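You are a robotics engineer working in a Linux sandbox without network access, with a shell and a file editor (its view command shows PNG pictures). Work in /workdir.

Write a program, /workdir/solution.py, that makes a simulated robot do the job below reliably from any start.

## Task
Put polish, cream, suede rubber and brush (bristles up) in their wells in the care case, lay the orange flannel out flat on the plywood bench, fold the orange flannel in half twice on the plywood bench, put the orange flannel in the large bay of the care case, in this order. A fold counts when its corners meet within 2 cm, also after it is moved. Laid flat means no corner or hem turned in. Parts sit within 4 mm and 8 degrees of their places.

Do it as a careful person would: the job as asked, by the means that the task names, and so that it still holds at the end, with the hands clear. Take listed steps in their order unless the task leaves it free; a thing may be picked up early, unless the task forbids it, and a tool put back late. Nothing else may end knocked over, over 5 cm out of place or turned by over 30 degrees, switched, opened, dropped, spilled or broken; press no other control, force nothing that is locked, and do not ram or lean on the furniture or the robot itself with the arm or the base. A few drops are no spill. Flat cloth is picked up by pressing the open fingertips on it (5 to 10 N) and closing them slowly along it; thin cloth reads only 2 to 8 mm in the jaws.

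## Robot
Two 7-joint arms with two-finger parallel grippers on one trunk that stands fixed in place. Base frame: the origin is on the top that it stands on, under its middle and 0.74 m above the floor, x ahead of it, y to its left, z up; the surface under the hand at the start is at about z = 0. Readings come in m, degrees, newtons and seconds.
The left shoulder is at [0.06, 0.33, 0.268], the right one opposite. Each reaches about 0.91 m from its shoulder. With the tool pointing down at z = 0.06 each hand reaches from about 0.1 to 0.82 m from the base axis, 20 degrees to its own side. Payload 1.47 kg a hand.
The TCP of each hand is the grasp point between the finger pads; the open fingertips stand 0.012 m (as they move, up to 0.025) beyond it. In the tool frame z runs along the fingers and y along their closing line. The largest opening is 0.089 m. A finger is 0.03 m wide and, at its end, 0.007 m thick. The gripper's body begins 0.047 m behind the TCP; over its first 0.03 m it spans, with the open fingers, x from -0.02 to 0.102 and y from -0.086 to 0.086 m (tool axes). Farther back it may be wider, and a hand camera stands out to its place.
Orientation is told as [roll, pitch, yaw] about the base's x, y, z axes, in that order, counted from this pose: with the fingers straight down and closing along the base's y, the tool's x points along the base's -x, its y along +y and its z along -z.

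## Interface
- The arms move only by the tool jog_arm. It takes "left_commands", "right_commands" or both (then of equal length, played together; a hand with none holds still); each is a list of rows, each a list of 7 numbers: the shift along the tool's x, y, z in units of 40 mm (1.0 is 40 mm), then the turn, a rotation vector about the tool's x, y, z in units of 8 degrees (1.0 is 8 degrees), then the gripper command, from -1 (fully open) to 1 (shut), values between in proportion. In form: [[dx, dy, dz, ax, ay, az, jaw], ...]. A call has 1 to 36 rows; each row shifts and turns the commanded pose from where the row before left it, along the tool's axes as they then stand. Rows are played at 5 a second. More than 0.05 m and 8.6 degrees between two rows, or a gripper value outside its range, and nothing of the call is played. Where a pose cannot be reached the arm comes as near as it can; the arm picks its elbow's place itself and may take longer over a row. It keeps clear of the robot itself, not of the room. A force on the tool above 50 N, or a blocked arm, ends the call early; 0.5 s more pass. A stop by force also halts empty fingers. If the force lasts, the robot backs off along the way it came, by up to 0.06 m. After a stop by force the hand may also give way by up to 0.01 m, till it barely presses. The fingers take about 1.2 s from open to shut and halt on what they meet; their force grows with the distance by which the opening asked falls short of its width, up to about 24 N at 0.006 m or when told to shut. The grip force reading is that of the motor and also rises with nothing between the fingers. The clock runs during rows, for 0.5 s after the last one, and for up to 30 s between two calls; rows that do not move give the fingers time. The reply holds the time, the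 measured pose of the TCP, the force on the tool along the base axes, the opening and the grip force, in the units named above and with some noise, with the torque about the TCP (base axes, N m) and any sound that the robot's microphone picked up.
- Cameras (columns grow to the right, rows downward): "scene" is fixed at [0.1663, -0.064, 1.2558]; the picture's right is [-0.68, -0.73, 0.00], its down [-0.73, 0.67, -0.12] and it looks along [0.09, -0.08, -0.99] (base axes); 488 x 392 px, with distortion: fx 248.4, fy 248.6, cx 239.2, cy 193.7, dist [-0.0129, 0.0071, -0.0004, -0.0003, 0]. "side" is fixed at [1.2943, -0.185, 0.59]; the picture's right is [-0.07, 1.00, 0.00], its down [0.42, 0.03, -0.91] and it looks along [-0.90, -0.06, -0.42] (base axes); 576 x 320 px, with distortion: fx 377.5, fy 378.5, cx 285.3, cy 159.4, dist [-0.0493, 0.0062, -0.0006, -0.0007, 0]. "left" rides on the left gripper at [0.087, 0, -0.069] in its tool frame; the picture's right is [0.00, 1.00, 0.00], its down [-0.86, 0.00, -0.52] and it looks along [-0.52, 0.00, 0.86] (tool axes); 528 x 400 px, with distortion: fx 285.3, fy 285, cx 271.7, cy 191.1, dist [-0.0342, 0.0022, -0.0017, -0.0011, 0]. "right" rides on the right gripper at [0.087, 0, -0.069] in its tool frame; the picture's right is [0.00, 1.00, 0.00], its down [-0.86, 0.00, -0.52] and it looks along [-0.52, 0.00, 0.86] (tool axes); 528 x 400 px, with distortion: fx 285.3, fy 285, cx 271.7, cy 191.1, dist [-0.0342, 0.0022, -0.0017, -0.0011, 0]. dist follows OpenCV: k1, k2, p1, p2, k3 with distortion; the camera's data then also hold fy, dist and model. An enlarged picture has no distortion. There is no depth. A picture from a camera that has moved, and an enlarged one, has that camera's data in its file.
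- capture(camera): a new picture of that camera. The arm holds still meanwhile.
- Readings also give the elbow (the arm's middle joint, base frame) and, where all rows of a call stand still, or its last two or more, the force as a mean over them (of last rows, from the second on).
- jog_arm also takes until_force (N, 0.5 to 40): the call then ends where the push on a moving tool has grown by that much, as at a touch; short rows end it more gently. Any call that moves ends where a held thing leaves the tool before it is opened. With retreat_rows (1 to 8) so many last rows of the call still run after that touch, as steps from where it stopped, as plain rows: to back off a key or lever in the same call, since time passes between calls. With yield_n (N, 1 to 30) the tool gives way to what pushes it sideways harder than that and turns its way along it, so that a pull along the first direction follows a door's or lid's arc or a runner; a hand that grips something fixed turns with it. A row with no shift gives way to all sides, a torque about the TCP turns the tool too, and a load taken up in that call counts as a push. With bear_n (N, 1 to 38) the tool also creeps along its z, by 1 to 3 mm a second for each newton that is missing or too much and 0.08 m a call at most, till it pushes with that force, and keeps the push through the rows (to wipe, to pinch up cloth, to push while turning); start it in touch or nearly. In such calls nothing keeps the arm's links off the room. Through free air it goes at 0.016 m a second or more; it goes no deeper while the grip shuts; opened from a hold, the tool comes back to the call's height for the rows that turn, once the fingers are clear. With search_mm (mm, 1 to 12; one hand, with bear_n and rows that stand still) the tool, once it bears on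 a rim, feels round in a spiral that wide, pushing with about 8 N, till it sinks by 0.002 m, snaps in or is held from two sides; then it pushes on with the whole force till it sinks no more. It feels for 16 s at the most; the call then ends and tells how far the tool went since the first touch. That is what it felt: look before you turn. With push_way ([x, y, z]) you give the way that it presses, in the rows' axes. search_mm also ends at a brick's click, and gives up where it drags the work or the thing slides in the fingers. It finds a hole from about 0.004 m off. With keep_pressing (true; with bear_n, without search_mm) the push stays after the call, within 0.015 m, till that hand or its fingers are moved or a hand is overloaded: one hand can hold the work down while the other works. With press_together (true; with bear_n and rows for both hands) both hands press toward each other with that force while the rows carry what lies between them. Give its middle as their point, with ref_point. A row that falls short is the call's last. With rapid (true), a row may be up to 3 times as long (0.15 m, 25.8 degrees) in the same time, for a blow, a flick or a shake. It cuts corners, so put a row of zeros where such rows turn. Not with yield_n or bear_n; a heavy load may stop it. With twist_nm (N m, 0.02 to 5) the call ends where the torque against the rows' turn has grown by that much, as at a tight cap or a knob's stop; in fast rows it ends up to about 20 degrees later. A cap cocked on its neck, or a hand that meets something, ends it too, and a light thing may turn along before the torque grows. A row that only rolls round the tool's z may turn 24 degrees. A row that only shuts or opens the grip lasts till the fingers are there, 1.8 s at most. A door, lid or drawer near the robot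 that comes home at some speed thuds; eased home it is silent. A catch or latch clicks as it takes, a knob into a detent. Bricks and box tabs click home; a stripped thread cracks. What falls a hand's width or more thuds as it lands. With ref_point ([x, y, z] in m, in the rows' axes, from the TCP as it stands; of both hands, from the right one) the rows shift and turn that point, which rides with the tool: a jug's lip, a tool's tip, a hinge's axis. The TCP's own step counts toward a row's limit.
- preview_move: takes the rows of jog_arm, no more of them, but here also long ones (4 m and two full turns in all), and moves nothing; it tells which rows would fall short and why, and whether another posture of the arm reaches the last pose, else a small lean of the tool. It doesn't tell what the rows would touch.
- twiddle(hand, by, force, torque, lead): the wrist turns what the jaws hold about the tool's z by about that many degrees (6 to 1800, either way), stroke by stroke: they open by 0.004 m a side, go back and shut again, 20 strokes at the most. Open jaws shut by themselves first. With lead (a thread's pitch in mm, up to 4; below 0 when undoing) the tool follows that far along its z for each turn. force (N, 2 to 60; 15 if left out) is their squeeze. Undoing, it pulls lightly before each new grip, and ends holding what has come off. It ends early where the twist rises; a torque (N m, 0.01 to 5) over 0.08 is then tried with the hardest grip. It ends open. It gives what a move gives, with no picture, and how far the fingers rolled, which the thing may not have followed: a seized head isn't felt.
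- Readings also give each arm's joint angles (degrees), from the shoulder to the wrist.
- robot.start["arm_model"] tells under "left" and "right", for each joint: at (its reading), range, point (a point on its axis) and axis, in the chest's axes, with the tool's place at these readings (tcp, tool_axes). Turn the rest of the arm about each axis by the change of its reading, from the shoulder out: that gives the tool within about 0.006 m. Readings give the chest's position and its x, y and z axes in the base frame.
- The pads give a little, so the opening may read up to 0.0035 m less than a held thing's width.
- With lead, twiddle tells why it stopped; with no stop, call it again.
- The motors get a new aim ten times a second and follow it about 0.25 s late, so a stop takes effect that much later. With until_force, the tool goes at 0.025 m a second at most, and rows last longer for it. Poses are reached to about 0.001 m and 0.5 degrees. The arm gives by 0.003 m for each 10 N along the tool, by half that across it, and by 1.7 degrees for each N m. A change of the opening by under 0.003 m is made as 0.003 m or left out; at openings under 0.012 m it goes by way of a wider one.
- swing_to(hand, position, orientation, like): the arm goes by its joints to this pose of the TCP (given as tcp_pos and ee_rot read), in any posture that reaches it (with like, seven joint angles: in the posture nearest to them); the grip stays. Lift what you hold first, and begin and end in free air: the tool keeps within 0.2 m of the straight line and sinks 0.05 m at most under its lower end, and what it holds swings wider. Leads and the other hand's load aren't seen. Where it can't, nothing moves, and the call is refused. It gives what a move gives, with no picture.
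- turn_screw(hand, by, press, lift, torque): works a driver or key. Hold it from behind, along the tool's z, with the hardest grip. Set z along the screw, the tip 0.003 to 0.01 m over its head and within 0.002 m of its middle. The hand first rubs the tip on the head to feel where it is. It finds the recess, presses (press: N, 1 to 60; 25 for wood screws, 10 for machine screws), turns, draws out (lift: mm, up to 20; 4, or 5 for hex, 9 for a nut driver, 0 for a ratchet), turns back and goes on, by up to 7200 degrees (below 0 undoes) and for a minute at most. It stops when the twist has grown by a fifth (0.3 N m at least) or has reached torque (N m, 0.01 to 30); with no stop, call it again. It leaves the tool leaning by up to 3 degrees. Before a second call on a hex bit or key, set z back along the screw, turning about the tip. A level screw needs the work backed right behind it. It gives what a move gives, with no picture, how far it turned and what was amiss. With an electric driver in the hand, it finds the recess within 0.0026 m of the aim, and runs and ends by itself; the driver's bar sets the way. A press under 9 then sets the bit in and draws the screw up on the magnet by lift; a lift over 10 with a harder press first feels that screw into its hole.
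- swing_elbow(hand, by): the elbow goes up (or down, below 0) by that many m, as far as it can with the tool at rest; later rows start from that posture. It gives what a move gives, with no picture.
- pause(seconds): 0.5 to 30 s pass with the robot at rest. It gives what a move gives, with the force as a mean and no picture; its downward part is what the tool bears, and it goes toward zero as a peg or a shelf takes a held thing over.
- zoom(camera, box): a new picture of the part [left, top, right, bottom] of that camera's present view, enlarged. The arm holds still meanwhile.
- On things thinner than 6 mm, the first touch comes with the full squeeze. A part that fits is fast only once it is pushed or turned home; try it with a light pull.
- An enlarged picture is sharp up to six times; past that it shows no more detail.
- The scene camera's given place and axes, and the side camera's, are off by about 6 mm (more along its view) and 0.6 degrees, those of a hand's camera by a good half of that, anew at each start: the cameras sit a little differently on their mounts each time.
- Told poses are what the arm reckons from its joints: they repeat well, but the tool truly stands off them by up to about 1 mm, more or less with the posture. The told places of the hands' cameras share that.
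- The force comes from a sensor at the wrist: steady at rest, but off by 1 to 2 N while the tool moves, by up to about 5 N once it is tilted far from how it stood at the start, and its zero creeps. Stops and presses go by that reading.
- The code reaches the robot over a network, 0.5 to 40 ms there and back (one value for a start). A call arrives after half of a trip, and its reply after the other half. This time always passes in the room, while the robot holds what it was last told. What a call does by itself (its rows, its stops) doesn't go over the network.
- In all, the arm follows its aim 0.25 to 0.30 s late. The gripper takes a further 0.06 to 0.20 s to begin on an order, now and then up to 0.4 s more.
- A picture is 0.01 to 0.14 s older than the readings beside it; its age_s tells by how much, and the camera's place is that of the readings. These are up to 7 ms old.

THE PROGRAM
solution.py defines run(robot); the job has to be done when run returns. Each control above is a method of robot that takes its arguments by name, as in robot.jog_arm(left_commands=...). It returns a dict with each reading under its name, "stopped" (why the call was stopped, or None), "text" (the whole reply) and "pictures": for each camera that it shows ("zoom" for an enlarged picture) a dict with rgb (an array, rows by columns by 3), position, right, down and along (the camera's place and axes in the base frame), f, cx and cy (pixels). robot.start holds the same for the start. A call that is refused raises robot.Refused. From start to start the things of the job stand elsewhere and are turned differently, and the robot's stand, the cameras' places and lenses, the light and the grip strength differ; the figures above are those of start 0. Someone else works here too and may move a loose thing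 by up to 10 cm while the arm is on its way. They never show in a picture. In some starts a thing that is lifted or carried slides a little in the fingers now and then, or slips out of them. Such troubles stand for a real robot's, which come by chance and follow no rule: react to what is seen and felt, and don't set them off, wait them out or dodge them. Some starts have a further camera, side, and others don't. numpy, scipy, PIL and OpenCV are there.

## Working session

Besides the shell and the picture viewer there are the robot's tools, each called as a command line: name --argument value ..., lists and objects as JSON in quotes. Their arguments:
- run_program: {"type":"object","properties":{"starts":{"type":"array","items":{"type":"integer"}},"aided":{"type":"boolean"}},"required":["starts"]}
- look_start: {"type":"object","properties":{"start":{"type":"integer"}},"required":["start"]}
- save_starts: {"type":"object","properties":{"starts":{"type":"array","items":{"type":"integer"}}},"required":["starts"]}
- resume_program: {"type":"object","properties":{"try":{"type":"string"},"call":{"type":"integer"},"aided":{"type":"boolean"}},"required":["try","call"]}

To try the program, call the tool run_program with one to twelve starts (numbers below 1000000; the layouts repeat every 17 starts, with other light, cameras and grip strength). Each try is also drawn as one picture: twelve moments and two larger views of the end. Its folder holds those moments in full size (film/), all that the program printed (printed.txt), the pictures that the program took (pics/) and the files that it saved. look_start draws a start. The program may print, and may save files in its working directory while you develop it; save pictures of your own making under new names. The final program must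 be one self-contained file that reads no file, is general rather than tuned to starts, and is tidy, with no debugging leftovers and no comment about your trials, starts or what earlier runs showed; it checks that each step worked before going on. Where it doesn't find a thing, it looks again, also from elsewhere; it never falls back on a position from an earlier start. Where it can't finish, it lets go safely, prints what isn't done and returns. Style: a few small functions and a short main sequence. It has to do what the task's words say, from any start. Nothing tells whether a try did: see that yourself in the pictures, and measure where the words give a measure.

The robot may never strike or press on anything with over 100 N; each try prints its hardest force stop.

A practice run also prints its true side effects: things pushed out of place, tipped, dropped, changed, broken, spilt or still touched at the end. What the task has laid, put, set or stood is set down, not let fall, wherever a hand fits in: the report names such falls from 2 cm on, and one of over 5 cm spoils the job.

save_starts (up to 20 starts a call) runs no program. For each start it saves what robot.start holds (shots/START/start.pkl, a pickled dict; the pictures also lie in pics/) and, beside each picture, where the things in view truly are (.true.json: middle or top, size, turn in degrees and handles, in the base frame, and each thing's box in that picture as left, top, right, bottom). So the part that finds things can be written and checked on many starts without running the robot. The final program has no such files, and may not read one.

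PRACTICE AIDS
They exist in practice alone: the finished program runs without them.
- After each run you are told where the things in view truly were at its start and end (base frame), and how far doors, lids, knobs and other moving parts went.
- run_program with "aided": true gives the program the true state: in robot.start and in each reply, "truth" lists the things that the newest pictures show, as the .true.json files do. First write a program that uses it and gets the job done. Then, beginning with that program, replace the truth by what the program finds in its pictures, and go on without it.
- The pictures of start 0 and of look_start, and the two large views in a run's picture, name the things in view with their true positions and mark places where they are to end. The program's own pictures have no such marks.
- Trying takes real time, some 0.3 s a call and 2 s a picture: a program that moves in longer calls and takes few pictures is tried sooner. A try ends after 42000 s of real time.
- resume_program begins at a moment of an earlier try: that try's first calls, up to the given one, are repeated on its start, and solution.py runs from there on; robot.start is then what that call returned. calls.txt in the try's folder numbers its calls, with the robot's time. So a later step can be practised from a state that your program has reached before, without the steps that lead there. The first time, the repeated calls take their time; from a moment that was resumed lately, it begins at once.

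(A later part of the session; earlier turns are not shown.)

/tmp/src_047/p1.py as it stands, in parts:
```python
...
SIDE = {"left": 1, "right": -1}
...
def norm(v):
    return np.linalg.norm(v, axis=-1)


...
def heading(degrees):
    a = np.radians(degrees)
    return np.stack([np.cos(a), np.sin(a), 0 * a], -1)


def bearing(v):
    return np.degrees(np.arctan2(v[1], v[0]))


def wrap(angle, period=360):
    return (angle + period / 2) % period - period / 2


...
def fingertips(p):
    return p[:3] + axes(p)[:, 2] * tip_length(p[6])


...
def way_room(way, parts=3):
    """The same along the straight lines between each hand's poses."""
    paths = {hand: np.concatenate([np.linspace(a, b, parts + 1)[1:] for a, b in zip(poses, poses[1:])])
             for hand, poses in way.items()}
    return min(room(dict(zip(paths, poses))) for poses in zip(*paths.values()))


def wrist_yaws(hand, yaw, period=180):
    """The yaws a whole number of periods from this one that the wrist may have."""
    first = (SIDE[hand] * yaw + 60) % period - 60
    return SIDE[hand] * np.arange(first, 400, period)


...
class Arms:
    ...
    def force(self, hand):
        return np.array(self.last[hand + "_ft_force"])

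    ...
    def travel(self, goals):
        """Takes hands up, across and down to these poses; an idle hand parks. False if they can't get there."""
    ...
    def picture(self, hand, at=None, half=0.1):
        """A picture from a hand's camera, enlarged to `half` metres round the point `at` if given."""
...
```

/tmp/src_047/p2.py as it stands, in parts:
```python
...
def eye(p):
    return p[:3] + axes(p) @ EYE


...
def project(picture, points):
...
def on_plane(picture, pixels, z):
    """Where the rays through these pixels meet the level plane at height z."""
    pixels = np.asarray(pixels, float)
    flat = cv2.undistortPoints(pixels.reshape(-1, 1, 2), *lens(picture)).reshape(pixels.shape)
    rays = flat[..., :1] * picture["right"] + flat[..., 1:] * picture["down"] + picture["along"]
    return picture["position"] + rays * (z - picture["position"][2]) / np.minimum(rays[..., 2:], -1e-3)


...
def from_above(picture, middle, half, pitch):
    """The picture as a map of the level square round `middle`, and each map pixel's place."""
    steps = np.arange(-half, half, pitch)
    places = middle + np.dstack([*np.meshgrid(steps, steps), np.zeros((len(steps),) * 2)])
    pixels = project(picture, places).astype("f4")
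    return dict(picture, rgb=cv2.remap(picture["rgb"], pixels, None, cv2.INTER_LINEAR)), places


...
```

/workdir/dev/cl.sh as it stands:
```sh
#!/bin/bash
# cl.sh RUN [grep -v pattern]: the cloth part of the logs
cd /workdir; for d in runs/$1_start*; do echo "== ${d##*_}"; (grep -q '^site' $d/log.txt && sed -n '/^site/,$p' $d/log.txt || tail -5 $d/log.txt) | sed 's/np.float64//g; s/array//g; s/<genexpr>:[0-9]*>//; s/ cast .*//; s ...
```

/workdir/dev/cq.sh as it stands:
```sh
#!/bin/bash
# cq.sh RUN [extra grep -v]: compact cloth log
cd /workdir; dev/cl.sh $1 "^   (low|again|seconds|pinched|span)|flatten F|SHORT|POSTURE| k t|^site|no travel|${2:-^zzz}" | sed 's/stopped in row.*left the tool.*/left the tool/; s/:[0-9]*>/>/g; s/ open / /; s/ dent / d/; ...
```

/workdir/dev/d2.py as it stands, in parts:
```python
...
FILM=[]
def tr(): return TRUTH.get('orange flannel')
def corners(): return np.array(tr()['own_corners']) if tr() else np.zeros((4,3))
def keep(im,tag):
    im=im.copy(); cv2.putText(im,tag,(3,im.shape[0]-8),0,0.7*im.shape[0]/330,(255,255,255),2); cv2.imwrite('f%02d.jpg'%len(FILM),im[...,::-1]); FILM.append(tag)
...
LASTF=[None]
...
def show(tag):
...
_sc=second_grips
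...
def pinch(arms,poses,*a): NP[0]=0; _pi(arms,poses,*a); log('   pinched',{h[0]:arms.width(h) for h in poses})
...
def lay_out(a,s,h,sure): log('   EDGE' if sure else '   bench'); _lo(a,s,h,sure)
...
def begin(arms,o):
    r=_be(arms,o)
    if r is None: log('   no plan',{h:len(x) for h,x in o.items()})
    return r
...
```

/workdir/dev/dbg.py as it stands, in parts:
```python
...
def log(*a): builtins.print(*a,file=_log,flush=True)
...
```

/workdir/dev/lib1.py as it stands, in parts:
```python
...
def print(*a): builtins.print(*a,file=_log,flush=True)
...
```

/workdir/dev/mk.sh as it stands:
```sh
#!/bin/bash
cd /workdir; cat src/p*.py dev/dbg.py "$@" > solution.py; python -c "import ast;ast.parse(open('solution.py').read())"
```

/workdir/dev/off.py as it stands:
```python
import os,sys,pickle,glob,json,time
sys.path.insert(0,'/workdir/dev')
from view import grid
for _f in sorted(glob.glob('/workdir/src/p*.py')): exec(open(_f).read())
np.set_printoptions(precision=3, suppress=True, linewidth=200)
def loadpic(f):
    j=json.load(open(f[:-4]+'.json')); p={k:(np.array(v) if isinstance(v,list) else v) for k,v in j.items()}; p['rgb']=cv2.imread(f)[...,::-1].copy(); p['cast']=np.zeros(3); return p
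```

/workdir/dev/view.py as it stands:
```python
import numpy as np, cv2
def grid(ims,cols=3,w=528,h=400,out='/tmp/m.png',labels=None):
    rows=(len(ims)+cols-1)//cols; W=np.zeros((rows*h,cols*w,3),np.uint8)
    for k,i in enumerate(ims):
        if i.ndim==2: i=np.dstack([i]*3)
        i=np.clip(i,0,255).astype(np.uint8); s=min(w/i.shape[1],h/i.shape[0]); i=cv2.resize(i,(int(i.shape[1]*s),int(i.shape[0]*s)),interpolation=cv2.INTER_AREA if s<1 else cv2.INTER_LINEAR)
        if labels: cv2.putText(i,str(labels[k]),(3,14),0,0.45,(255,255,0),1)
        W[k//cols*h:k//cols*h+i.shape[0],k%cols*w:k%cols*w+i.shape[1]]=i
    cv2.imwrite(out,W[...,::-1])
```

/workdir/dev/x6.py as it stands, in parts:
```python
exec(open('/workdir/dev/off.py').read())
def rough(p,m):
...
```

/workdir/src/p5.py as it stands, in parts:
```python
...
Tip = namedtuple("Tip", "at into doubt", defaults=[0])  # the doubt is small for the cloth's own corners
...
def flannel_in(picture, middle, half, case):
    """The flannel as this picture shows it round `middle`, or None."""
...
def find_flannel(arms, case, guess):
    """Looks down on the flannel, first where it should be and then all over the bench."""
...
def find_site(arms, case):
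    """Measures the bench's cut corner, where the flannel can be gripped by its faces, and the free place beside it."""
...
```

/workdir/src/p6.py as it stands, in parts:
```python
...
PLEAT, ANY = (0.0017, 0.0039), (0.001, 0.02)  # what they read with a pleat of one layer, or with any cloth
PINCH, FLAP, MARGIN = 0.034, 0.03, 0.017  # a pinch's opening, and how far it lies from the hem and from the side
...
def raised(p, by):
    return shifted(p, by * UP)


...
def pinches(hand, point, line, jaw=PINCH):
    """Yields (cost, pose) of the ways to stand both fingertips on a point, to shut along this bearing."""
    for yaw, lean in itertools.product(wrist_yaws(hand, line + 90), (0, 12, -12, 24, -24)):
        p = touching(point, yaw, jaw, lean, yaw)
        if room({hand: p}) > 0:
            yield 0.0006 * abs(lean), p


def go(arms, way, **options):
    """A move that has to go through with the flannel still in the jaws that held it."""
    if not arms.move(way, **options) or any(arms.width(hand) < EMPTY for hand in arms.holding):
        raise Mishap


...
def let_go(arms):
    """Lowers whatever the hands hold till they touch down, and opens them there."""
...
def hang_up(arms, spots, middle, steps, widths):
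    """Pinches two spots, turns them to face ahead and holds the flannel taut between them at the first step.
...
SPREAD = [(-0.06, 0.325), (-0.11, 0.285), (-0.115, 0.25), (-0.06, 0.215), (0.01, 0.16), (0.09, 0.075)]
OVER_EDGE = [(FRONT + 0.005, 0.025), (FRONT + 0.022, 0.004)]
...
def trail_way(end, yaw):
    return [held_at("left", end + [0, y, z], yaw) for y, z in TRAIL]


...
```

View /tmp/m1.png

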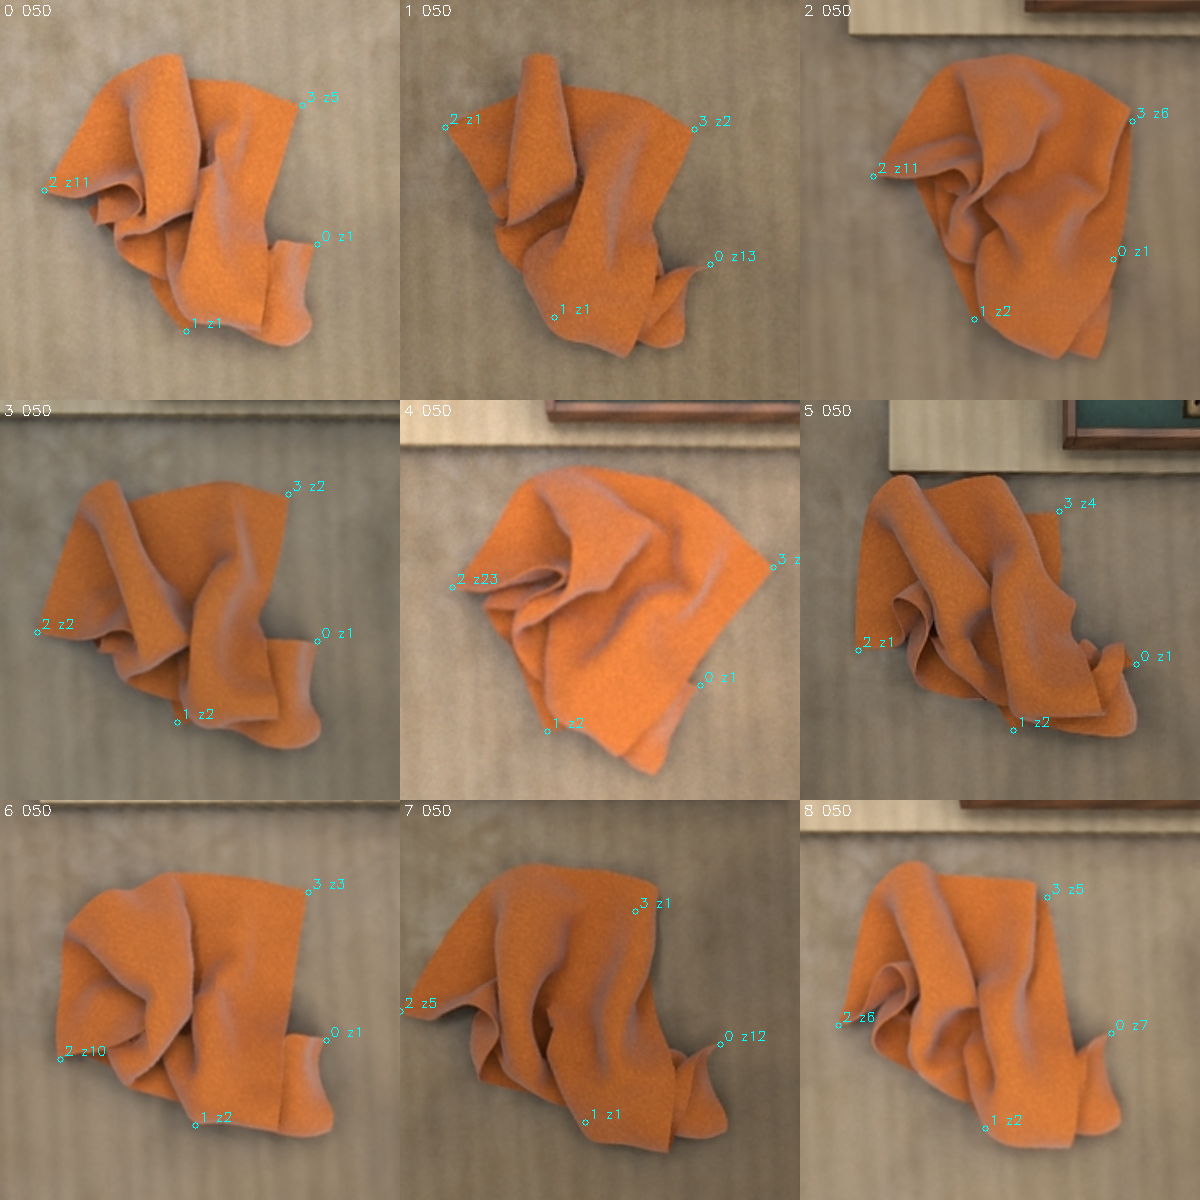

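```bash
cd /workdir; ls -d runs/04[2-9]* runs/050* | tr '\n' ' '; ls shots/11 shots/11/pics; dev/cq.sh 050 | head -120
```

```text
runs/042_start0 runs/042_start1 runs/042_start3 runs/042_start4 runs/043_start0 runs/043_start1 runs/043_start4 runs/044_start1 runs/044_start10 runs/044_start4 runs/044_start8 runs/045_start0 runs/045_start1 runs/045_start10 runs/045_start4 runs/045_start8 runs/046_start1 runs/047_start0 runs/047_start1 runs/047_start10 runs/047_start4 runs/047_start5 runs/047_start8 runs/048_start0 runs/049_start5 runs/050_start0 runs/050_start1 runs/050_start2 runs/050_start3 runs/050_start4 runs/050_start5 runs/050_start6 runs/050_start7 runs/050_start8 runs/050_start9 shots/11:
pics
start.pkl

shots/11/pics:
000_left.json
000_left.png
000_left.true.json
000_right.json
000_right.png
000_right.true.json
000_scene.json
000_scene.png
000_scene.true.json
000_side.json
000_side.png
000_side.true.json

== start0 
#0 t263 [207,175] d64 r27 s27 [] 0.28 g [98,110] z [1,1,11,5] bench 
#2 t346 [259,256] d50 r27 s67 [] 0.67 g [145,223] z [2,3,1,4] EDGE 
#3 t406 [295,224] d12 r9 s74 [] 0.77 g [239,240] z [-71,-73,2,1] 
#4 t435 [299,298] d15 r12 s100 [0] 1.00 g [284,292] z [1,1,2,1] fold_once pin z [6,6] [0.0024,0.0024] 
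#5 t485 [297,152] d6 r9 s51 [1] 0.51 top-low [[2,-10,2],[-6,-2,2]] fold_again 
#6 t505 [291,151] d11 r18 s49 [] 0.51 top-low [[-2,-5,7],[-5,2,2]] 
#7 t522 [280,151] d15 r22 s46 [] 0.49 top-low [[0,-4,8],[-4,3,2]] MISHAP t522 fold_again>slide_to_edge:1345 [0.0887,0.0396] 
#8 t524 [280,151] d15 r21 s46 [] 0.49 top-low [[0,-4,8],[-4,3,2]] flatten True 
#9 t565 [248,199] d75 r26 s38 [] 0.39 g [48,116] z [11,3,6,3] bench 
#10 t628 [281,176] d98 r22 s35 [] 0.35 g [47,127] z [25,1,1,27] no plan {'left': 8} STOP t 645.5 left the tool bench 
#12 t724 [286,93] d24 r22 s25 [] 0.26 g [67,90] z [13,1,4,1] bench 
#13 t784 [312,111] d47 r26 s30 [] 0.30 g [60,86] z [1,1,1,1] no plan {'left': 8} bench 
#15 t895 [244,235] d136 r25 s35 [] 0.36 g [86,155] z [2,1,7,-4] MISHAP t1000 flatten>spread>hang_up>pinch>pinch:1132 [0.0041,0.0] 
#17 t1016 [284,179] d78 r18 s42 [] 0.42 g [107,132] z [1,1,1,4] flatten True 
#18 t1065 [233,160] d41 r25 s31 [] 0.32 g [48,82] z [3,31,1,1] STOP t 1087.9 left the tool MISHAP t1088 flatten>trail>go:1088 [0.0,0.0405] 
#19 t1109 [304,143] d61 r25 s34 [] 0.36 g [24,103] z [3,13,1,1] bench 
#21 t1188 [278,140] d33 r23 s39 [] 0.39 g [29,45] z [6,17,1,1] bench 
#22 t1291 [303,212] d97 r26 s51 [] 0.52 g [19,176] z [3,15,9,1] END t1293 0.52 g [19,176] z [3,15,9,1] 
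== start1 
#0 t291 [225,156] d61 r24 s26 [] 0.26 g [95,114] z [13,1,1,2] STOP t 327.3 left the tool MISHAP t327 flatten>trail>go:1088 [0.0,0.0887] 
#1 t355 [171,153] d53 r22 s19 [] 0.20 g [38,58] z [6,1,1,14] bench 
#3 t452 [293,250] d57 r20 s73 [] 0.72 g [145,167] z [3,2,17,1] EDGE 
#4 t534 [293,224] d7 r6 s74 [] 0.77 g [242,245] z [3,1,-72,-72] 
#5 t563 [298,296] d9 r8 s99 [0] 0.98 g [290,290] z [3,1,1,3] fold_once pin z [6,5] [0.0023,0.0023] 
#6 t614 [300,151] d11 r5 s51 [1] 0.52 top-low [[1,1,2],[-1,6,1]] fold_again 
#7 t637 [293,151] d11 r19 s49 [] 0.51 top-low [[3,1,4],[4,4,2]] 
#8 t657 [274,150] d11 r15 s46 [] 0.50 top-low [[5,4,5],[4,4,2]] MISHAP t657 fold_again>slide_to_edge:1345 [0.0887,0.04] 
#9 t660 [274,151] d11 r15 s46 [] 0.50 top-low [[5,4,5],[4,4,2]] flatten True 
#10 t710 [228,174] d43 r26 s35 [] 0.35 g [57,78] z [15,20,1,1] bench 
#12 t826 [253,167] d42 r22 s39 [] 0.39 g [99,104] z [1,26,2,5] bench 
#14 t922 [317,111] d41 r24 s31 [] 0.31 g [77,117] z [1,1,20,1] MISHAP t966 flatten>trail>pinch>pinch:1132 [0.0,0.0887] 
#15 t977 [309,111] d45 r24 s30 [] 0.30 g [78,114] z [1,1,2,1] bench 
#16 t1034 [316,159] d96 r23 s32 [] 0.34 g [108,114] z [1,5,23,1] bench 
#18 t1113 [292,259] d40 r26 s81 [] 0.81 g [211,232] z [1,1,1,11] EDGE 
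#19 t1166 [297,236] d17 r11 s77 [] 0.80 g [231,248] z [1,9,-58,-73] 
#20 t1195 [297,295] d23 r15 s98 [] 0.97 g [280,283] z [1,1,1,1] EDGE 
#21 t1248 [297,237] d10 r7 s79 [] 0.82 g [238,239] z [1,6,-56,-58] 
#22 t1277 [297,296] d23 r16 s98 [] 0.97 g [279,280] z [1,1,2,1] END t1280 0.97 g [279,280] z [1,1,2,1] 
== start2 
#0 t273 [205,177] d79 r23 s30 [] 0.30 g [97,107] z [1,2,11,6] bench 
#2 t349 [255,254] d109 r26 s48 [] 0.49 g [142,152] z [14,1,1,1] bench 
#3 t409 [307,243] d36 r23 s77 [] 0.76 g [151,205] z [7,2,1,3] no plan {'left': 6} bench 
#5 t498 [313,155] d101 r25 s32 [] 0.33 g [68,149] z [21,1,10,1] bench 
#7 t580 [294,282] d28 r25 s87 [] 0.86 g [224,261] z [1,1,1,1] bench 
#9 t662 [327,144] d67 r21 s39 [] 0.39 g [42,108] z [1,4,1,1] bench 
#10 t713 [336,135] d70 r24 s36 [] 0.36 g [48,93] z [2,3,1,1] flatten True STOP t 738.9 left the tool MISHAP t739 flatten>trail>go:1088 [0.0,0.04] 
#11 t767 [177,144] d51 r25 s20 [] 0.20 g [33,68] z [5,1,1,3] bench 
#13 t893 [306,151] d77 r26 s38 [] 0.38 g [108,118] z [1,28,25,17] bench 
#14 t947 [282,256] d61 r25 s65 [] 0.64 g [203,203] z [9,28,16,15] EDGE 
#15 t1003 [293,206] d35 r18 s64 [] 0.67 g [214,224] z [-86,28,11,-63] 
#16 t1033 [299,295] d36 r14 s97 [] 0.95 g [258,262] z [8,27,12,19] EDGE 
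#17 t1084 [299,237] d36 r13 s78 [] 0.78 g [226,254] z [-57,24,12,-54] 
#18 t1111 [299,297] d39 r12 s98 [] 0.96 g [256,261] z [5,25,12,13] EDGE 
#19 t1167 [299,237] d36 r11 s78 [] 0.80 g [229,254] z [-57,26,13,-54] 
#20 t1195 [299,297] d38 r12 s98 [] 0.97 g [258,261] z [4,26,12,11] EDGE 
#21 t1247 [300,237] d36 r11 s78 [] 0.80 g [230,253] z [-56,26,13,-54] 
#22 t1274 [298,298] d38 r11 s98 [] 0.97 g [258,261] z [4,26,12,11] END t1278 0.97 g [258,261] z [4,26,12,11] 
== start3 
#0 t220 [209,173] d63 r29 s28 [] 0.28 g [105,113] z [1,2,2,2] bench 
#2 t296 [308,222] d60 r26 s62 [] 0.61 g [88,208] z [1,19,1,2] EDGE 
#3 t377 [293,233] d73 r24 s65 [] 0.68 g [123,235] z [1,29,4,-57] 
#4 t405 [298,296] d42 r9 s96 [] 0.95 g [220,284] z [1,5,3,2] EDGE 
#5 t455 [300,226] d11 r7 s75 [] 0.78 g [233,245] z [-70,-74,4,1] 
#6 t485 [301,298] d7 r6 s102 [0] 1.00 g [293,294] z [1,1,4,1] fold_once MISHAP t512 fold_once>hang_up>pinch>pinch:1132 [0.0024,0.0] 
#7 t526 [301,286] d8 r18 s96 [] 0.95 g [277,279] z [1,1,4,1] EDGE 
#8 t579 [298,240] d7 r5 s81 [] 0.83 g [244,246] z [-58,-57,4,1] 
#9 t608 [299,299] d7 r3 s102 [0] 1.00 g [295,295] z [1,1,4,1] fold_once pin z [5,5] [0.0024,0.0024] 
#10 t659 [300,152] d7 r3 s51 [1] 0.52 top-low [[0,-3,2],[-3,-1,5]] fold_again 
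#11 t680 [295,152] d7 r11 s50 [1] 0.51 top-low [[-1,-1,3],[-2,1,5]] 
#12 t698 [283,152] d9 r29 s47 [] 0.50 top-low [[2,2,5],[-2,1,5]] MISHAP t698 fold_again>slide_to_edge:1345 [0.0888,0.04] 
#13 t700 [282,152] d9 r29 s47 [] 0.50 top-low [[2,2,5],[-2,1,5]] flatten True 
#14 t742 [254,205] d66 r24 s41 [] 0.41 g [81,137] z [2,1,1,9] no plan {'left': 6} bench 
#16 t863 [268,165] d107 r26 s33 [] 0.33 g [45,104] z [2,1,1,26] bench 
#17 t915 [267,252] d79 r26 s56 [] 0.58 g [163,175] z [-78,1,2,2] bench 
#18 t969 [299,267] d19 r16 s89 [] 0.89 g [218,237] z [1,1,3,13] EDGE 
#19 t1019 [297,246] d40 r19 s75 [] 0.79 g [234,261] z [3,2,-46,-85] 
#20 t1048 [299,299] d12 r15 s100 [0] 1.00 g [287,290] z [1,1,3,-3] fold_once pin z [5,6] [0.0024,0.0024] 
#21 t1099 [299,152] d8 r9 s51 [1] 0.51 top-low [[-3,-5,3],[-4,3,1]] fold_again 
#22 t1120 [296,152] d9 r10 s50 [1] 0.51 top-low [[-5,-1,4],[-1,5,1]] END t1123 0.51 top-low [[-5,-1,4],[-1,5,1]] 
== start4 
#0 t345 [194,188] d56 r24 s33 [] 0.33 g [97,112] z [1,2,23,3] bench 
#2 t425 [289,279] d141 r21 s62 [] 0.61 g [114,192] z [1,36,1,2] MISHAP t476 flatten>trail>pinch>pinch:1132 [0.0,0.0404] 
#3 t487 [289,286] d133 r23 s66 [] 0.66 g [113,208] z [1,31,1,1] EDGE 
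#4 t579 [290,259] d83 r24 s59 [] 0.59 g [69,183] z [3,9,1,22] 
#5 t610 [295,264] d101 r24 s61 [] 0.60 g [97,178] z [8,8,1,21] bench 
#6 t681 [300,231] d11 r25 s77 [] 0.76 g [183,191] z [1,8,6,3] EDGE 
#7 t734 [300,224] d8 r8 s76 [] 0.78 g [231,240] z [-73,-72,1,6] 
#8 t763 [301,299] d12 r14 s100 [0] 0.99 g [286,286] z [1,1,1,6] fold_once pin z [4,5] [0.0023,0.0023] 
#9 t819 [302,152] d8 r6 s51 [1] 0.52 top-low [[3,-4,10],[2,-3,1]] fold_again 
#10 t841 [300,152] d9 r8 s50 [1] 0.51 top-low [[0,-5,20],[-1,-4,1]] faces 0.0029 [0.4 0. 1.4] pin z [9] [0.0029] 
#11 t870 [155,154] d7 r10 s26 [2] 0.26 G 18 [[-7,0,10],[8,3,1],[5,1,2],[-7,-4,1]] put_in_bay 
#12 t893 [155,152] d9 r8 s26 [2] 0.27 G 18 [[7,0,10],[-8,-2,1],[-5,-1,2],[6,3,-1]] faces 0.004 [-0.4 0. 2.8] 
#13 t952 [151,147] d6 r4 s25 [2] 0.26 G 18 [[5,3,30],[-5,-5,18],[-3,-4,19],[3,5,18]] END t956 0.26 G 18 [[5,3,30],[-5,-5,18],[-3,-4,19],[3,5,18]] 
== start5 
#0 t300 [202,177] d72 r27 s27 [] 0.27 g [98,120] z [1,2,1,4] bench STOP t 367.2 left the tool MISHAP t367 flatten>spread>lay_out>lay_out>go:1088 [0.0,0.0026] 
#2 t392 [173,115] d50 r20 s17 [] 0.17 g [36,40] z [1,1,1,2] no plan {'left': 6} bench 
#4 t483 [284,252] d81 r28 s59 [] 0.59 g [161,166] z [8,16,-1,4] bench 
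#6 t566 [295,281] d31 r23 s87 [] 0.86 g [257,265] z [1,1,1,4] EDGE 
#7 t614 [294,212] d15 r11 s70 [] 0.75 g [229,237] z [9,-78,-80,1] 
#8 t644 [299,294] d14 r10 s98 [0] 0.97 g [285,287] z [9,1,9,1] fold_once pin z [5,8] [0.0026,0.0029] 
#9 t699 [301,154] d13 r6 s50 [1] 0.50 top-low [[4,5,7],[-5,9,1]] fold_again 
#10 t722 [298,153] d13 r18 s49 [1] 0.50 top-low [[8,2,5],[3,10,1]] 
#11 t740 [292,151] d23 r24 s47 [] 0.49 top-low [[9,4,3],[2,9,1]] MISHAP t740 fold_again>slide_to_edge:1345 [0.089,0.0403] 
#12 t743 [292,151] d23 r23 s47 [] 0.49 top-low [[9,4,3],[2,9,1]] flatten True 
#13 t789 [205,166] d59 r28 s25 [] 0.26 g [9,56] z [12,5,1,5] STOP t 840.1 left the tool MISHAP t840 flatten>trail>go:1088 [0.0,0.0403] 
#14 t866 [192,135] d34 r25 s26 [] 0.27 g [19,58] z [6,1,1,1] bench 
#16 t949 [230,220] d84 r26 s38 [] 0.38 g [106,161] z [20,1,1,22] bench 
#17 t1008 [277,191] d66 r25 s40 [] 0.41 g [66,114] z [8,1,9,12] bench 
#18 t1081 [296,159] d80 r25 s31 [] 0.32 g [128,129] z [5,4,4,1] bench 
#20 t1158 [294,209] d72 r27 s49 [] 0.49 g [80,145] z [1,1,4,1] flatten True 
#21 t1200 [276,135] d55 r26 s29 [] 0.29 g [84,90] z [9,5,1,3] bench 
#22 t1268 [302,145] d94 r20 s27 [] 0.28 g [104,115] z [11,1,7,7] END t1272 0.28 g [104,115] z [11,1,7,7] 
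== start6 
#0 t266 [199,178] d42 r26 s30 [] 0.30 g [104,105] z [1,2,10,3] STOP t 354.6 left the tool MISHAP t355 flatten>spread>hang_up>pinch>pinch>go:1088 [0.0024,0.0] 
#2 t371 [343,188] d90 r26 s52 [] 0.52 g [92,141] z [1,2,1,1] bench 
#4 t452 [294,274] d75 r27 s78 [] 0.78 g [188,225] z [13,1,2,1] bench 
#6 t551 [375,151] d89 r24 s39 [] 0.39 g [69,130] z [59,5,1,1] bench 
#8 t653 [301,291] d66 r17 s82 [] 0.80 g [225,243] z [9,1,14,27] EDGE 
```

```bash
cd /workdir; cat > /tmp/k.py <<'E'
exec(open('/workdir/dev/off.py').read())
ims=[]
F=sorted(glob.glob('/workdir/runs/050_start*/top_*k.pkl'))
print(len(F))
for f in F[:36:1]:
    p,t,m=pickle.load(open(f,'rb'))
    C=np.array(t['own_corners'])
    mid=m+[0,-0.02,0]
    half=0.2;n=130
    plan,pl=from_above(p,mid,half,half/n); im=plan['rgb'].copy(); px=lambda q:tuple(((q-pl[0,0])[:2]/(half/n)).round().astype(int).tolist())
    for i,k in enumerate(on_plane(p,project(p,C),0.002)): cv2.circle(im,px(k),3,(0,255,255),1); cv2.putText(im,'%d'%(C[i,2]*1000),tuple(np.add(px(k),(4,-4)).tolist()),0,0.4,(0,255,255),1)
    cv2.putText(im,f.split('start')[1][0]+' '+f[-7:-5],(50,15),0,0.5,(255,255,255),1)
    ims.append(im[:,45:215])
grid(ims,9,170,260)
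E
python /tmp/k.py
```

```text
44
```

View /tmp/m.png

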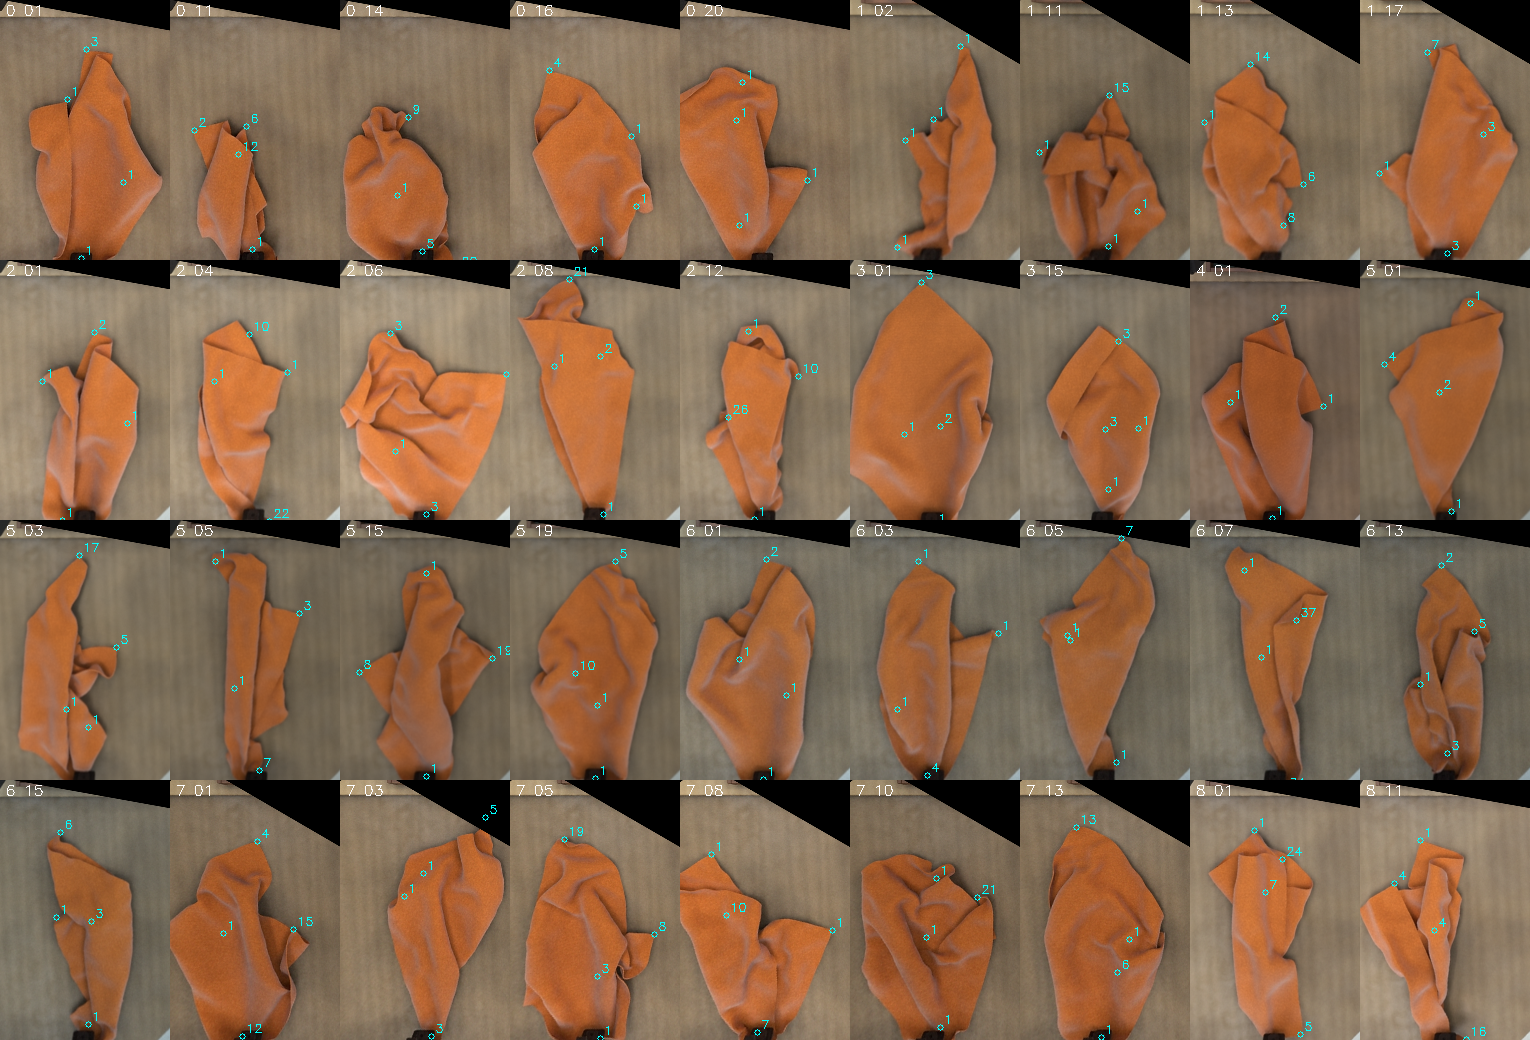

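```bash
cd /workdir; grep -n -A22 '^def pack_parts' src/p4.py; grep -m3 -E '^(#0|site)' runs/047_start*/log.txt | cut -c1-120; tail -12 runs/047_start0/solution.py | cut -c1-200; python - <<'E'
import json
for s in range(17):
    T=json.load(open(f'/workdir/shots/{s}/pics/000_scene.true.json'))
    T=T if isinstance(T,list) else T.get('things',T)
    print(s,[(t['name'].split()[-1],[round(100*c) for c in t['centre'][:2]]) for t in T if 'centre' in t and t['name'].split()[-1] in('tin','jar','rubber','brush')],[ [[round(1000*c) for c in k] for k in t['own_corners']] for t in T if 'own_corners' in t and s>10])
E
```

```text
203:def pack_parts(arms):
204-    """Finds the case and the parts and seats them in the task's order. Returns the case's place."""
205-    case = find_case(arms)
206-    for hand in SIDE:
207-        calibrate(arms, hand, case)
208-    parts = {}
209-    for name in WELLS:
210-        parts[name] = find_part(arms, name, parts, case)
211-    for name in WELLS:
212-        case = pack(arms, name, parts, case)
213-    return case
214-
215-
runs/047_start0/log.txt:site [ 0.442 -0.059  0.126] edge err out/along [ 0.2 -4.1] front err 0.6 cast {'left': array([ 0
runs/047_start0/log.txt:#0 f t266 [208, 175] dent 64 [] open 0.27 g [98, 110] z [1, 1, 11, 5]
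runs/047_start1/log.txt:site [ 0.392 -0.11   0.324] edge err out/along [0.  5.9] front err 1.3 cast {'left': array([0.02
runs/047_start1/log.txt:#0 f t291 [226, 158] dent 62 [] open 0.26 g [95, 114] z [13, 1, 1, 2]
runs/047_start10/log.txt:site [ 0.395 -0.059 -2.328] edge err out/along [-0.5  6.1] front err 2.1 cast {'left': array([0
runs/047_start10/log.txt:#0 f t322 [226, 179] dent 79 [] open 0.32 g [88, 106] z [1, 2, 1, 4]
runs/047_start4/log.txt:site [ 0.392 -0.06  -0.127] edge err out/along [-1.4 -4.4] front err -0.1 cast {'left': array([ 
runs/047_start4/log.txt:#0 f t326 [194, 187] dent 56 [] open 0.33 g [97, 112] z [1, 2, 23, 3]
runs/047_start5/log.txt:site [ 0.392 -0.06   0.037] edge err out/along [-0.8  6.1] front err 0.5 cast {'left': array([-0
runs/047_start5/log.txt:#0 f t309 [203, 177] dent 71 [] open 0.27 g [98, 120] z [1, 2, 1, 4]
runs/047_start8/log.txt:site [ 0.393 -0.06  -0.143] edge err out/along [-1.2  6.7] front err -0.5 cast {'left': array([0
runs/047_start8/log.txt:#0 f t276 [234, 159] dent 72 [] open 0.29 g [104, 110] z [7, 2, 6, 5]
def lower_corner(picture,hand,guess,case):
    r=_lc(picture,hand,guess,case); C=corners(); c=C[np.argmin(norm(C-guess))]; NL[0]+=1; pickle.dump((picture,hand,guess,case,c),open('low%02d.pkl'%NL[0],'wb'))
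    log('   low',hand[0],c.round(3).tolist(),None if r is None else ((r-c)[:2]*1000).round().tolist()); return r
_fs=find_site
def find_site(arms,case):
    r=_fs(arms,case); c=np.array(TRUTH['wooden care case']['centre']) if 'wooden care case' in TRUTH else np.r_[case[:2]-[0,0.1],0]
    log('site',case.round(3),'edge err out/along',((r.edge-c-[0.1005,0.5675,0])@turn(45*UP)*1000)[:2].round(1),'front err %.1f'%(1000*(r.place[0]+FRONT-c[0]-0.155)),'cast',arms.cast,'mount',arms.mount
_gf=grip_faces
def grip_faces(arms,*a): r=_gf(arms,*a); log('   faces',arms.width('left'),arms.force('left')); return r
_run=run
def run(robot):
    _run(robot); log('END t%.0f'%ARMS[0].robot.clock,truth_text())
0 [('tin', [27, -32]), ('jar', [28, 7]), ('brush', [25, -17]), ('rubber', [29, -6])] []
1 [('tin', [22, -36]), ('jar', [13, -11]), ('brush', [15, -21]), ('rubber', [15, 0])] []
2 [('tin', [22, -32]), ('jar', [21, 8]), ('brush', [22, -20]), ('rubber', [13, -7])] []
3 [('tin', [22, -32]), ('jar', [25, 5]), ('brush', [22, -20]), ('rubber', [21, -2])] []
4 [('tin', [22, -32]), ('jar', [15, 5]), ('brush', [22, -20]), ('rubber', [16, -4])] []
5 [('tin', [22, -32]), ('jar', [19, 0]), ('brush', [22, -20]), ('rubber', [15, -8])] []
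6 [('tin', [22, -32]), ('jar', [14, 2]), ('brush', [22, -20]), ('rubber', [14, -6])] []
7 [('tin', [27, -36]), ('jar', [17, -13]), ('brush', [27, -24]), ('rubber', [24, 3])] []
8 [('tin', [22, -32]), ('jar', [19, -4]), ('brush', [22, -20]), ('rubber', [16, -12])] []
9 [('tin', [22, -32]), ('jar', [20, 6]), ('brush', [22, -20]), ('rubber', [29, 6])] []
10 [('tin', [22, -32]), ('jar', [21, 8]), ('brush', [22, -20]), ('rubber', [15, -12])] []
11 [('tin', [22, -32]), ('jar', [13, -11]), ('brush', [22, -20]), ('rubber', [12, -2])] [[[472, 214, 1], [364, 272, 2], [271, 184, 1], [473, 125, 3]]]
12 [('tin', [22, -32]), ('jar', [15, -3]), ('brush', [20, -16]), ('rubber', [14, 4])] [[[370, 157, 1], [267, 213, 2], [181, 149, 3], [359, 62, 4]]]
13 [('tin', [22, -32]), ('jar', [17, 5]), ('brush', [15, -15]), ('rubber', [18, -8])] [[[339, 167, 1], [255, 222, 2], [184, 150, 48], [342, 73, 5]]]
14 [('tin', [22, -32]), ('jar', [20, -2]), ('brush', [22, -15]), ('rubber', [24, 8])] [[[348, 229, 6], [242, 277, 2], [155, 143, 1], [361, 150, 3]]]
15 [('tin', [22, -32]), ('jar', [18, 7]), ('brush', [22, -20]), ('rubber', [16, -6])] [[[368, 234, 5], [283, 296, 2], [268, 214, 44], [347, 147, 4]]]
16 [('tin', [27, -32]), ('jar', [19, -5]), ('brush', [21, -17]), ('rubber', [33, 7])] [[[382, 260, 1], [273, 290, 2], [244, 266, 25], [394, 145, 3]]]
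```

```bash
cd /workdir; cp -r src /tmp/src_050; cat > dev/x7.py <<'E'
def zooms(arms,hand,fl,n=5):
    for j,t in enumerate(fl.tips[:n]):
        pickle.dump((arms.picture(hand,t.at,0.056),tr(),tuple(t)),open('tip_%02d_%d.pkl'%(len(FILM)-1,j),'wb'))
def viewer(arms): return min(SIDE,key=lambda h:norm(eye(arms.at[h])-LASTF[0][0]['position']))
def true_tips(fl):
    pic=LASTF[0][0]; K=on_plane(pic,project(pic,corners()),0.002)*[1,1,0]
    r={}
    for i,k in enumerate(K):
        t=min(fl.tips,key=lambda t:norm(t.at-k))
        if norm(t.at-k)<0.010: r[i]=t
    return r
_pr2=press
def press(arms,poses,f):
    _pr2(arms,poses,f)
    if f==6: log('   press',{h[0]:(round(1000*float(fingertips(arms.at[h])[2]),1),float(arms.force(h)[2]),round(float(norm(arms.at[h][4:6])))) for h in poses})
def spread2(arms,site,left,right,ahead):
    spots={}
    for hand, tip in zip(SIDE, (left, right)):
        side, hem = tip.into - 45 * ahead * SIDE[hand], tip.into + 45 * ahead * SIDE[hand]
        spots[hand] = Tip(tip.at + MARGIN * heading(hem) + FLAP * heading(side), side + 90 + 90 * ahead)
    hung = hang_up(arms, spots, site.place, SPREAD + OVER_EDGE, ANY)
    if hung: lay_out(arms, site, hung, False)
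    return bool(hung)
def look_trail(arms,site,end,tag):
    held=Tip(end+[0,0.027,0],270); _sc(arms,site,held); show('k'); fl=LASTF[0][2]; zooms(arms,'right',fl,4)
    T=true_tips(fl); log('   ',tag,{i:(round(1000*norm(t.at-held.at)),round(t.doubt)) for i,t in T.items()})
def pack_flannel(arms,case):
    site=find_site(arms,case); fl=find_flannel(arms,case,site.place); zooms(arms,viewer(arms),fl,6)
    T=true_tips(fl); log('   true tips',{i:(round(t.into),round(t.doubt)) for i,t in T.items()})
    try:
        if 2 in T and 3 in T:
            log('   direct',spread2(arms,site,T[2],T[3],-1 if False else 1))
    except Mishap: log('  MISHAP'); let_go(arms)
    end=np.array([0.38,site.place[1]+0.19,0])
    for _ in range(2):
      try:
        fl=find_flannel(arms,case,site.place); zooms(arms,viewer(arms),fl,5); T=true_tips(fl)
        for tip in sorted(T.values(),key=lambda t:t.doubt)+fl.tips:
            ways=begin(arms,{'left':[(cost+0.00002*abs(yaw-180),[raised(p,0.08),p,raised(p,0.05),*trail_way(end,yaw)])
                for s in (1,-1) for cost,p in pinches('left',tip.at+MARGIN*heading(tip.into+45*s)+FLAP*heading(tip.into-45*s),tip.into-45*s)
                for yaw in wrist_yaws('left',p[3]+90-tip.into,360)]})
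            if ways: break
        pinch(arms,{'left':ways['left'][1]},ANY); y0=ways['left'][-1][3]
        for d in (0,180,0,90,270,90):
            Y=[y for y in wrist_yaws('left',y0+d,360) if way_room({'left':trail_way(end,y)},2)>-0.005]
            if not Y: Y=[y for e in (25,-25) for y in wrist_yaws('left',y0+d+e,360) if way_room({'left':trail_way(end,y)},2)>-0.005]
            if not Y: log('   no yaw',d); continue
            w=trail_way(end,Y[0]); arms.travel({})
            go(arms,{'left':[raised(arms.at['left'],0.03),w[0]]},step=0.025,rest=3)
            if d in (0,90): keep(arms.robot.zoom(camera='scene',box=[150,20,350,180])['pictures']['zoom']['rgb'],'hang')
            log('    hang',((corners()-fingertips(arms.at['left']))*100).round().astype(int).tolist())
            go(arms,{'left':w[1:]},step=0.02); look_trail(arms,site,end,'d%d'%d)
        let_go(arms); return
      except Mishap: log('  MISHAP'); let_go(arms)
LIMIT=60
E
python - <<'E'
exec(open('/workdir/dev/off.py').read())
# which sign of ahead is right for the pair (2,3)?
p,t,m=pickle.load(open('/workdir/runs/050_start0/top_00f.pkl','rb')); fl=flannel_in(p,m,0.3,np.array([0.44,-0.06,0]))
C=np.array(t['own_corners']); L,R=[min(fl.tips,key=lambda t:norm(t.at-C[i])) for i in (2,3)]
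print(L,R, 1 if abs(wrap(R.into + 90 - bearing(L.at - R.at))) > 90 else -1)
for ahead in (1,-1):
  for hand,tip in zip(SIDE,(L,R)): print(ahead,hand,'side',tip.into-45*ahead*SIDE[hand],'hem',tip.into+45*ahead*SIDE[hand])
E
```

```text
Tip(at=array([0.242, 0.208, 0.   ]), into=np.float64(-26.818282399060323), doubt=np.float64(6.5400232610383195)) Tip(at=array([0.418, 0.149, 0.   ]), into=np.float64(154.31444686592744), doubt=np.float64(0.36717969322022553)) -1
1 left side -71.81828239906032 hem 18.181717600939677
1 right side 199.31444686592744 hem 109.31444686592744
-1 left side 18.181717600939677 hem -71.81828239906032
-1 right side 109.31444686592744 hem 199.31444686592744
```

```bash
cd /workdir; sed -i 's/-1 if False else 1/-1/' dev/x7.py; dev/mk.sh dev/d2.py dev/x7.py
```

```text
(no output)
```

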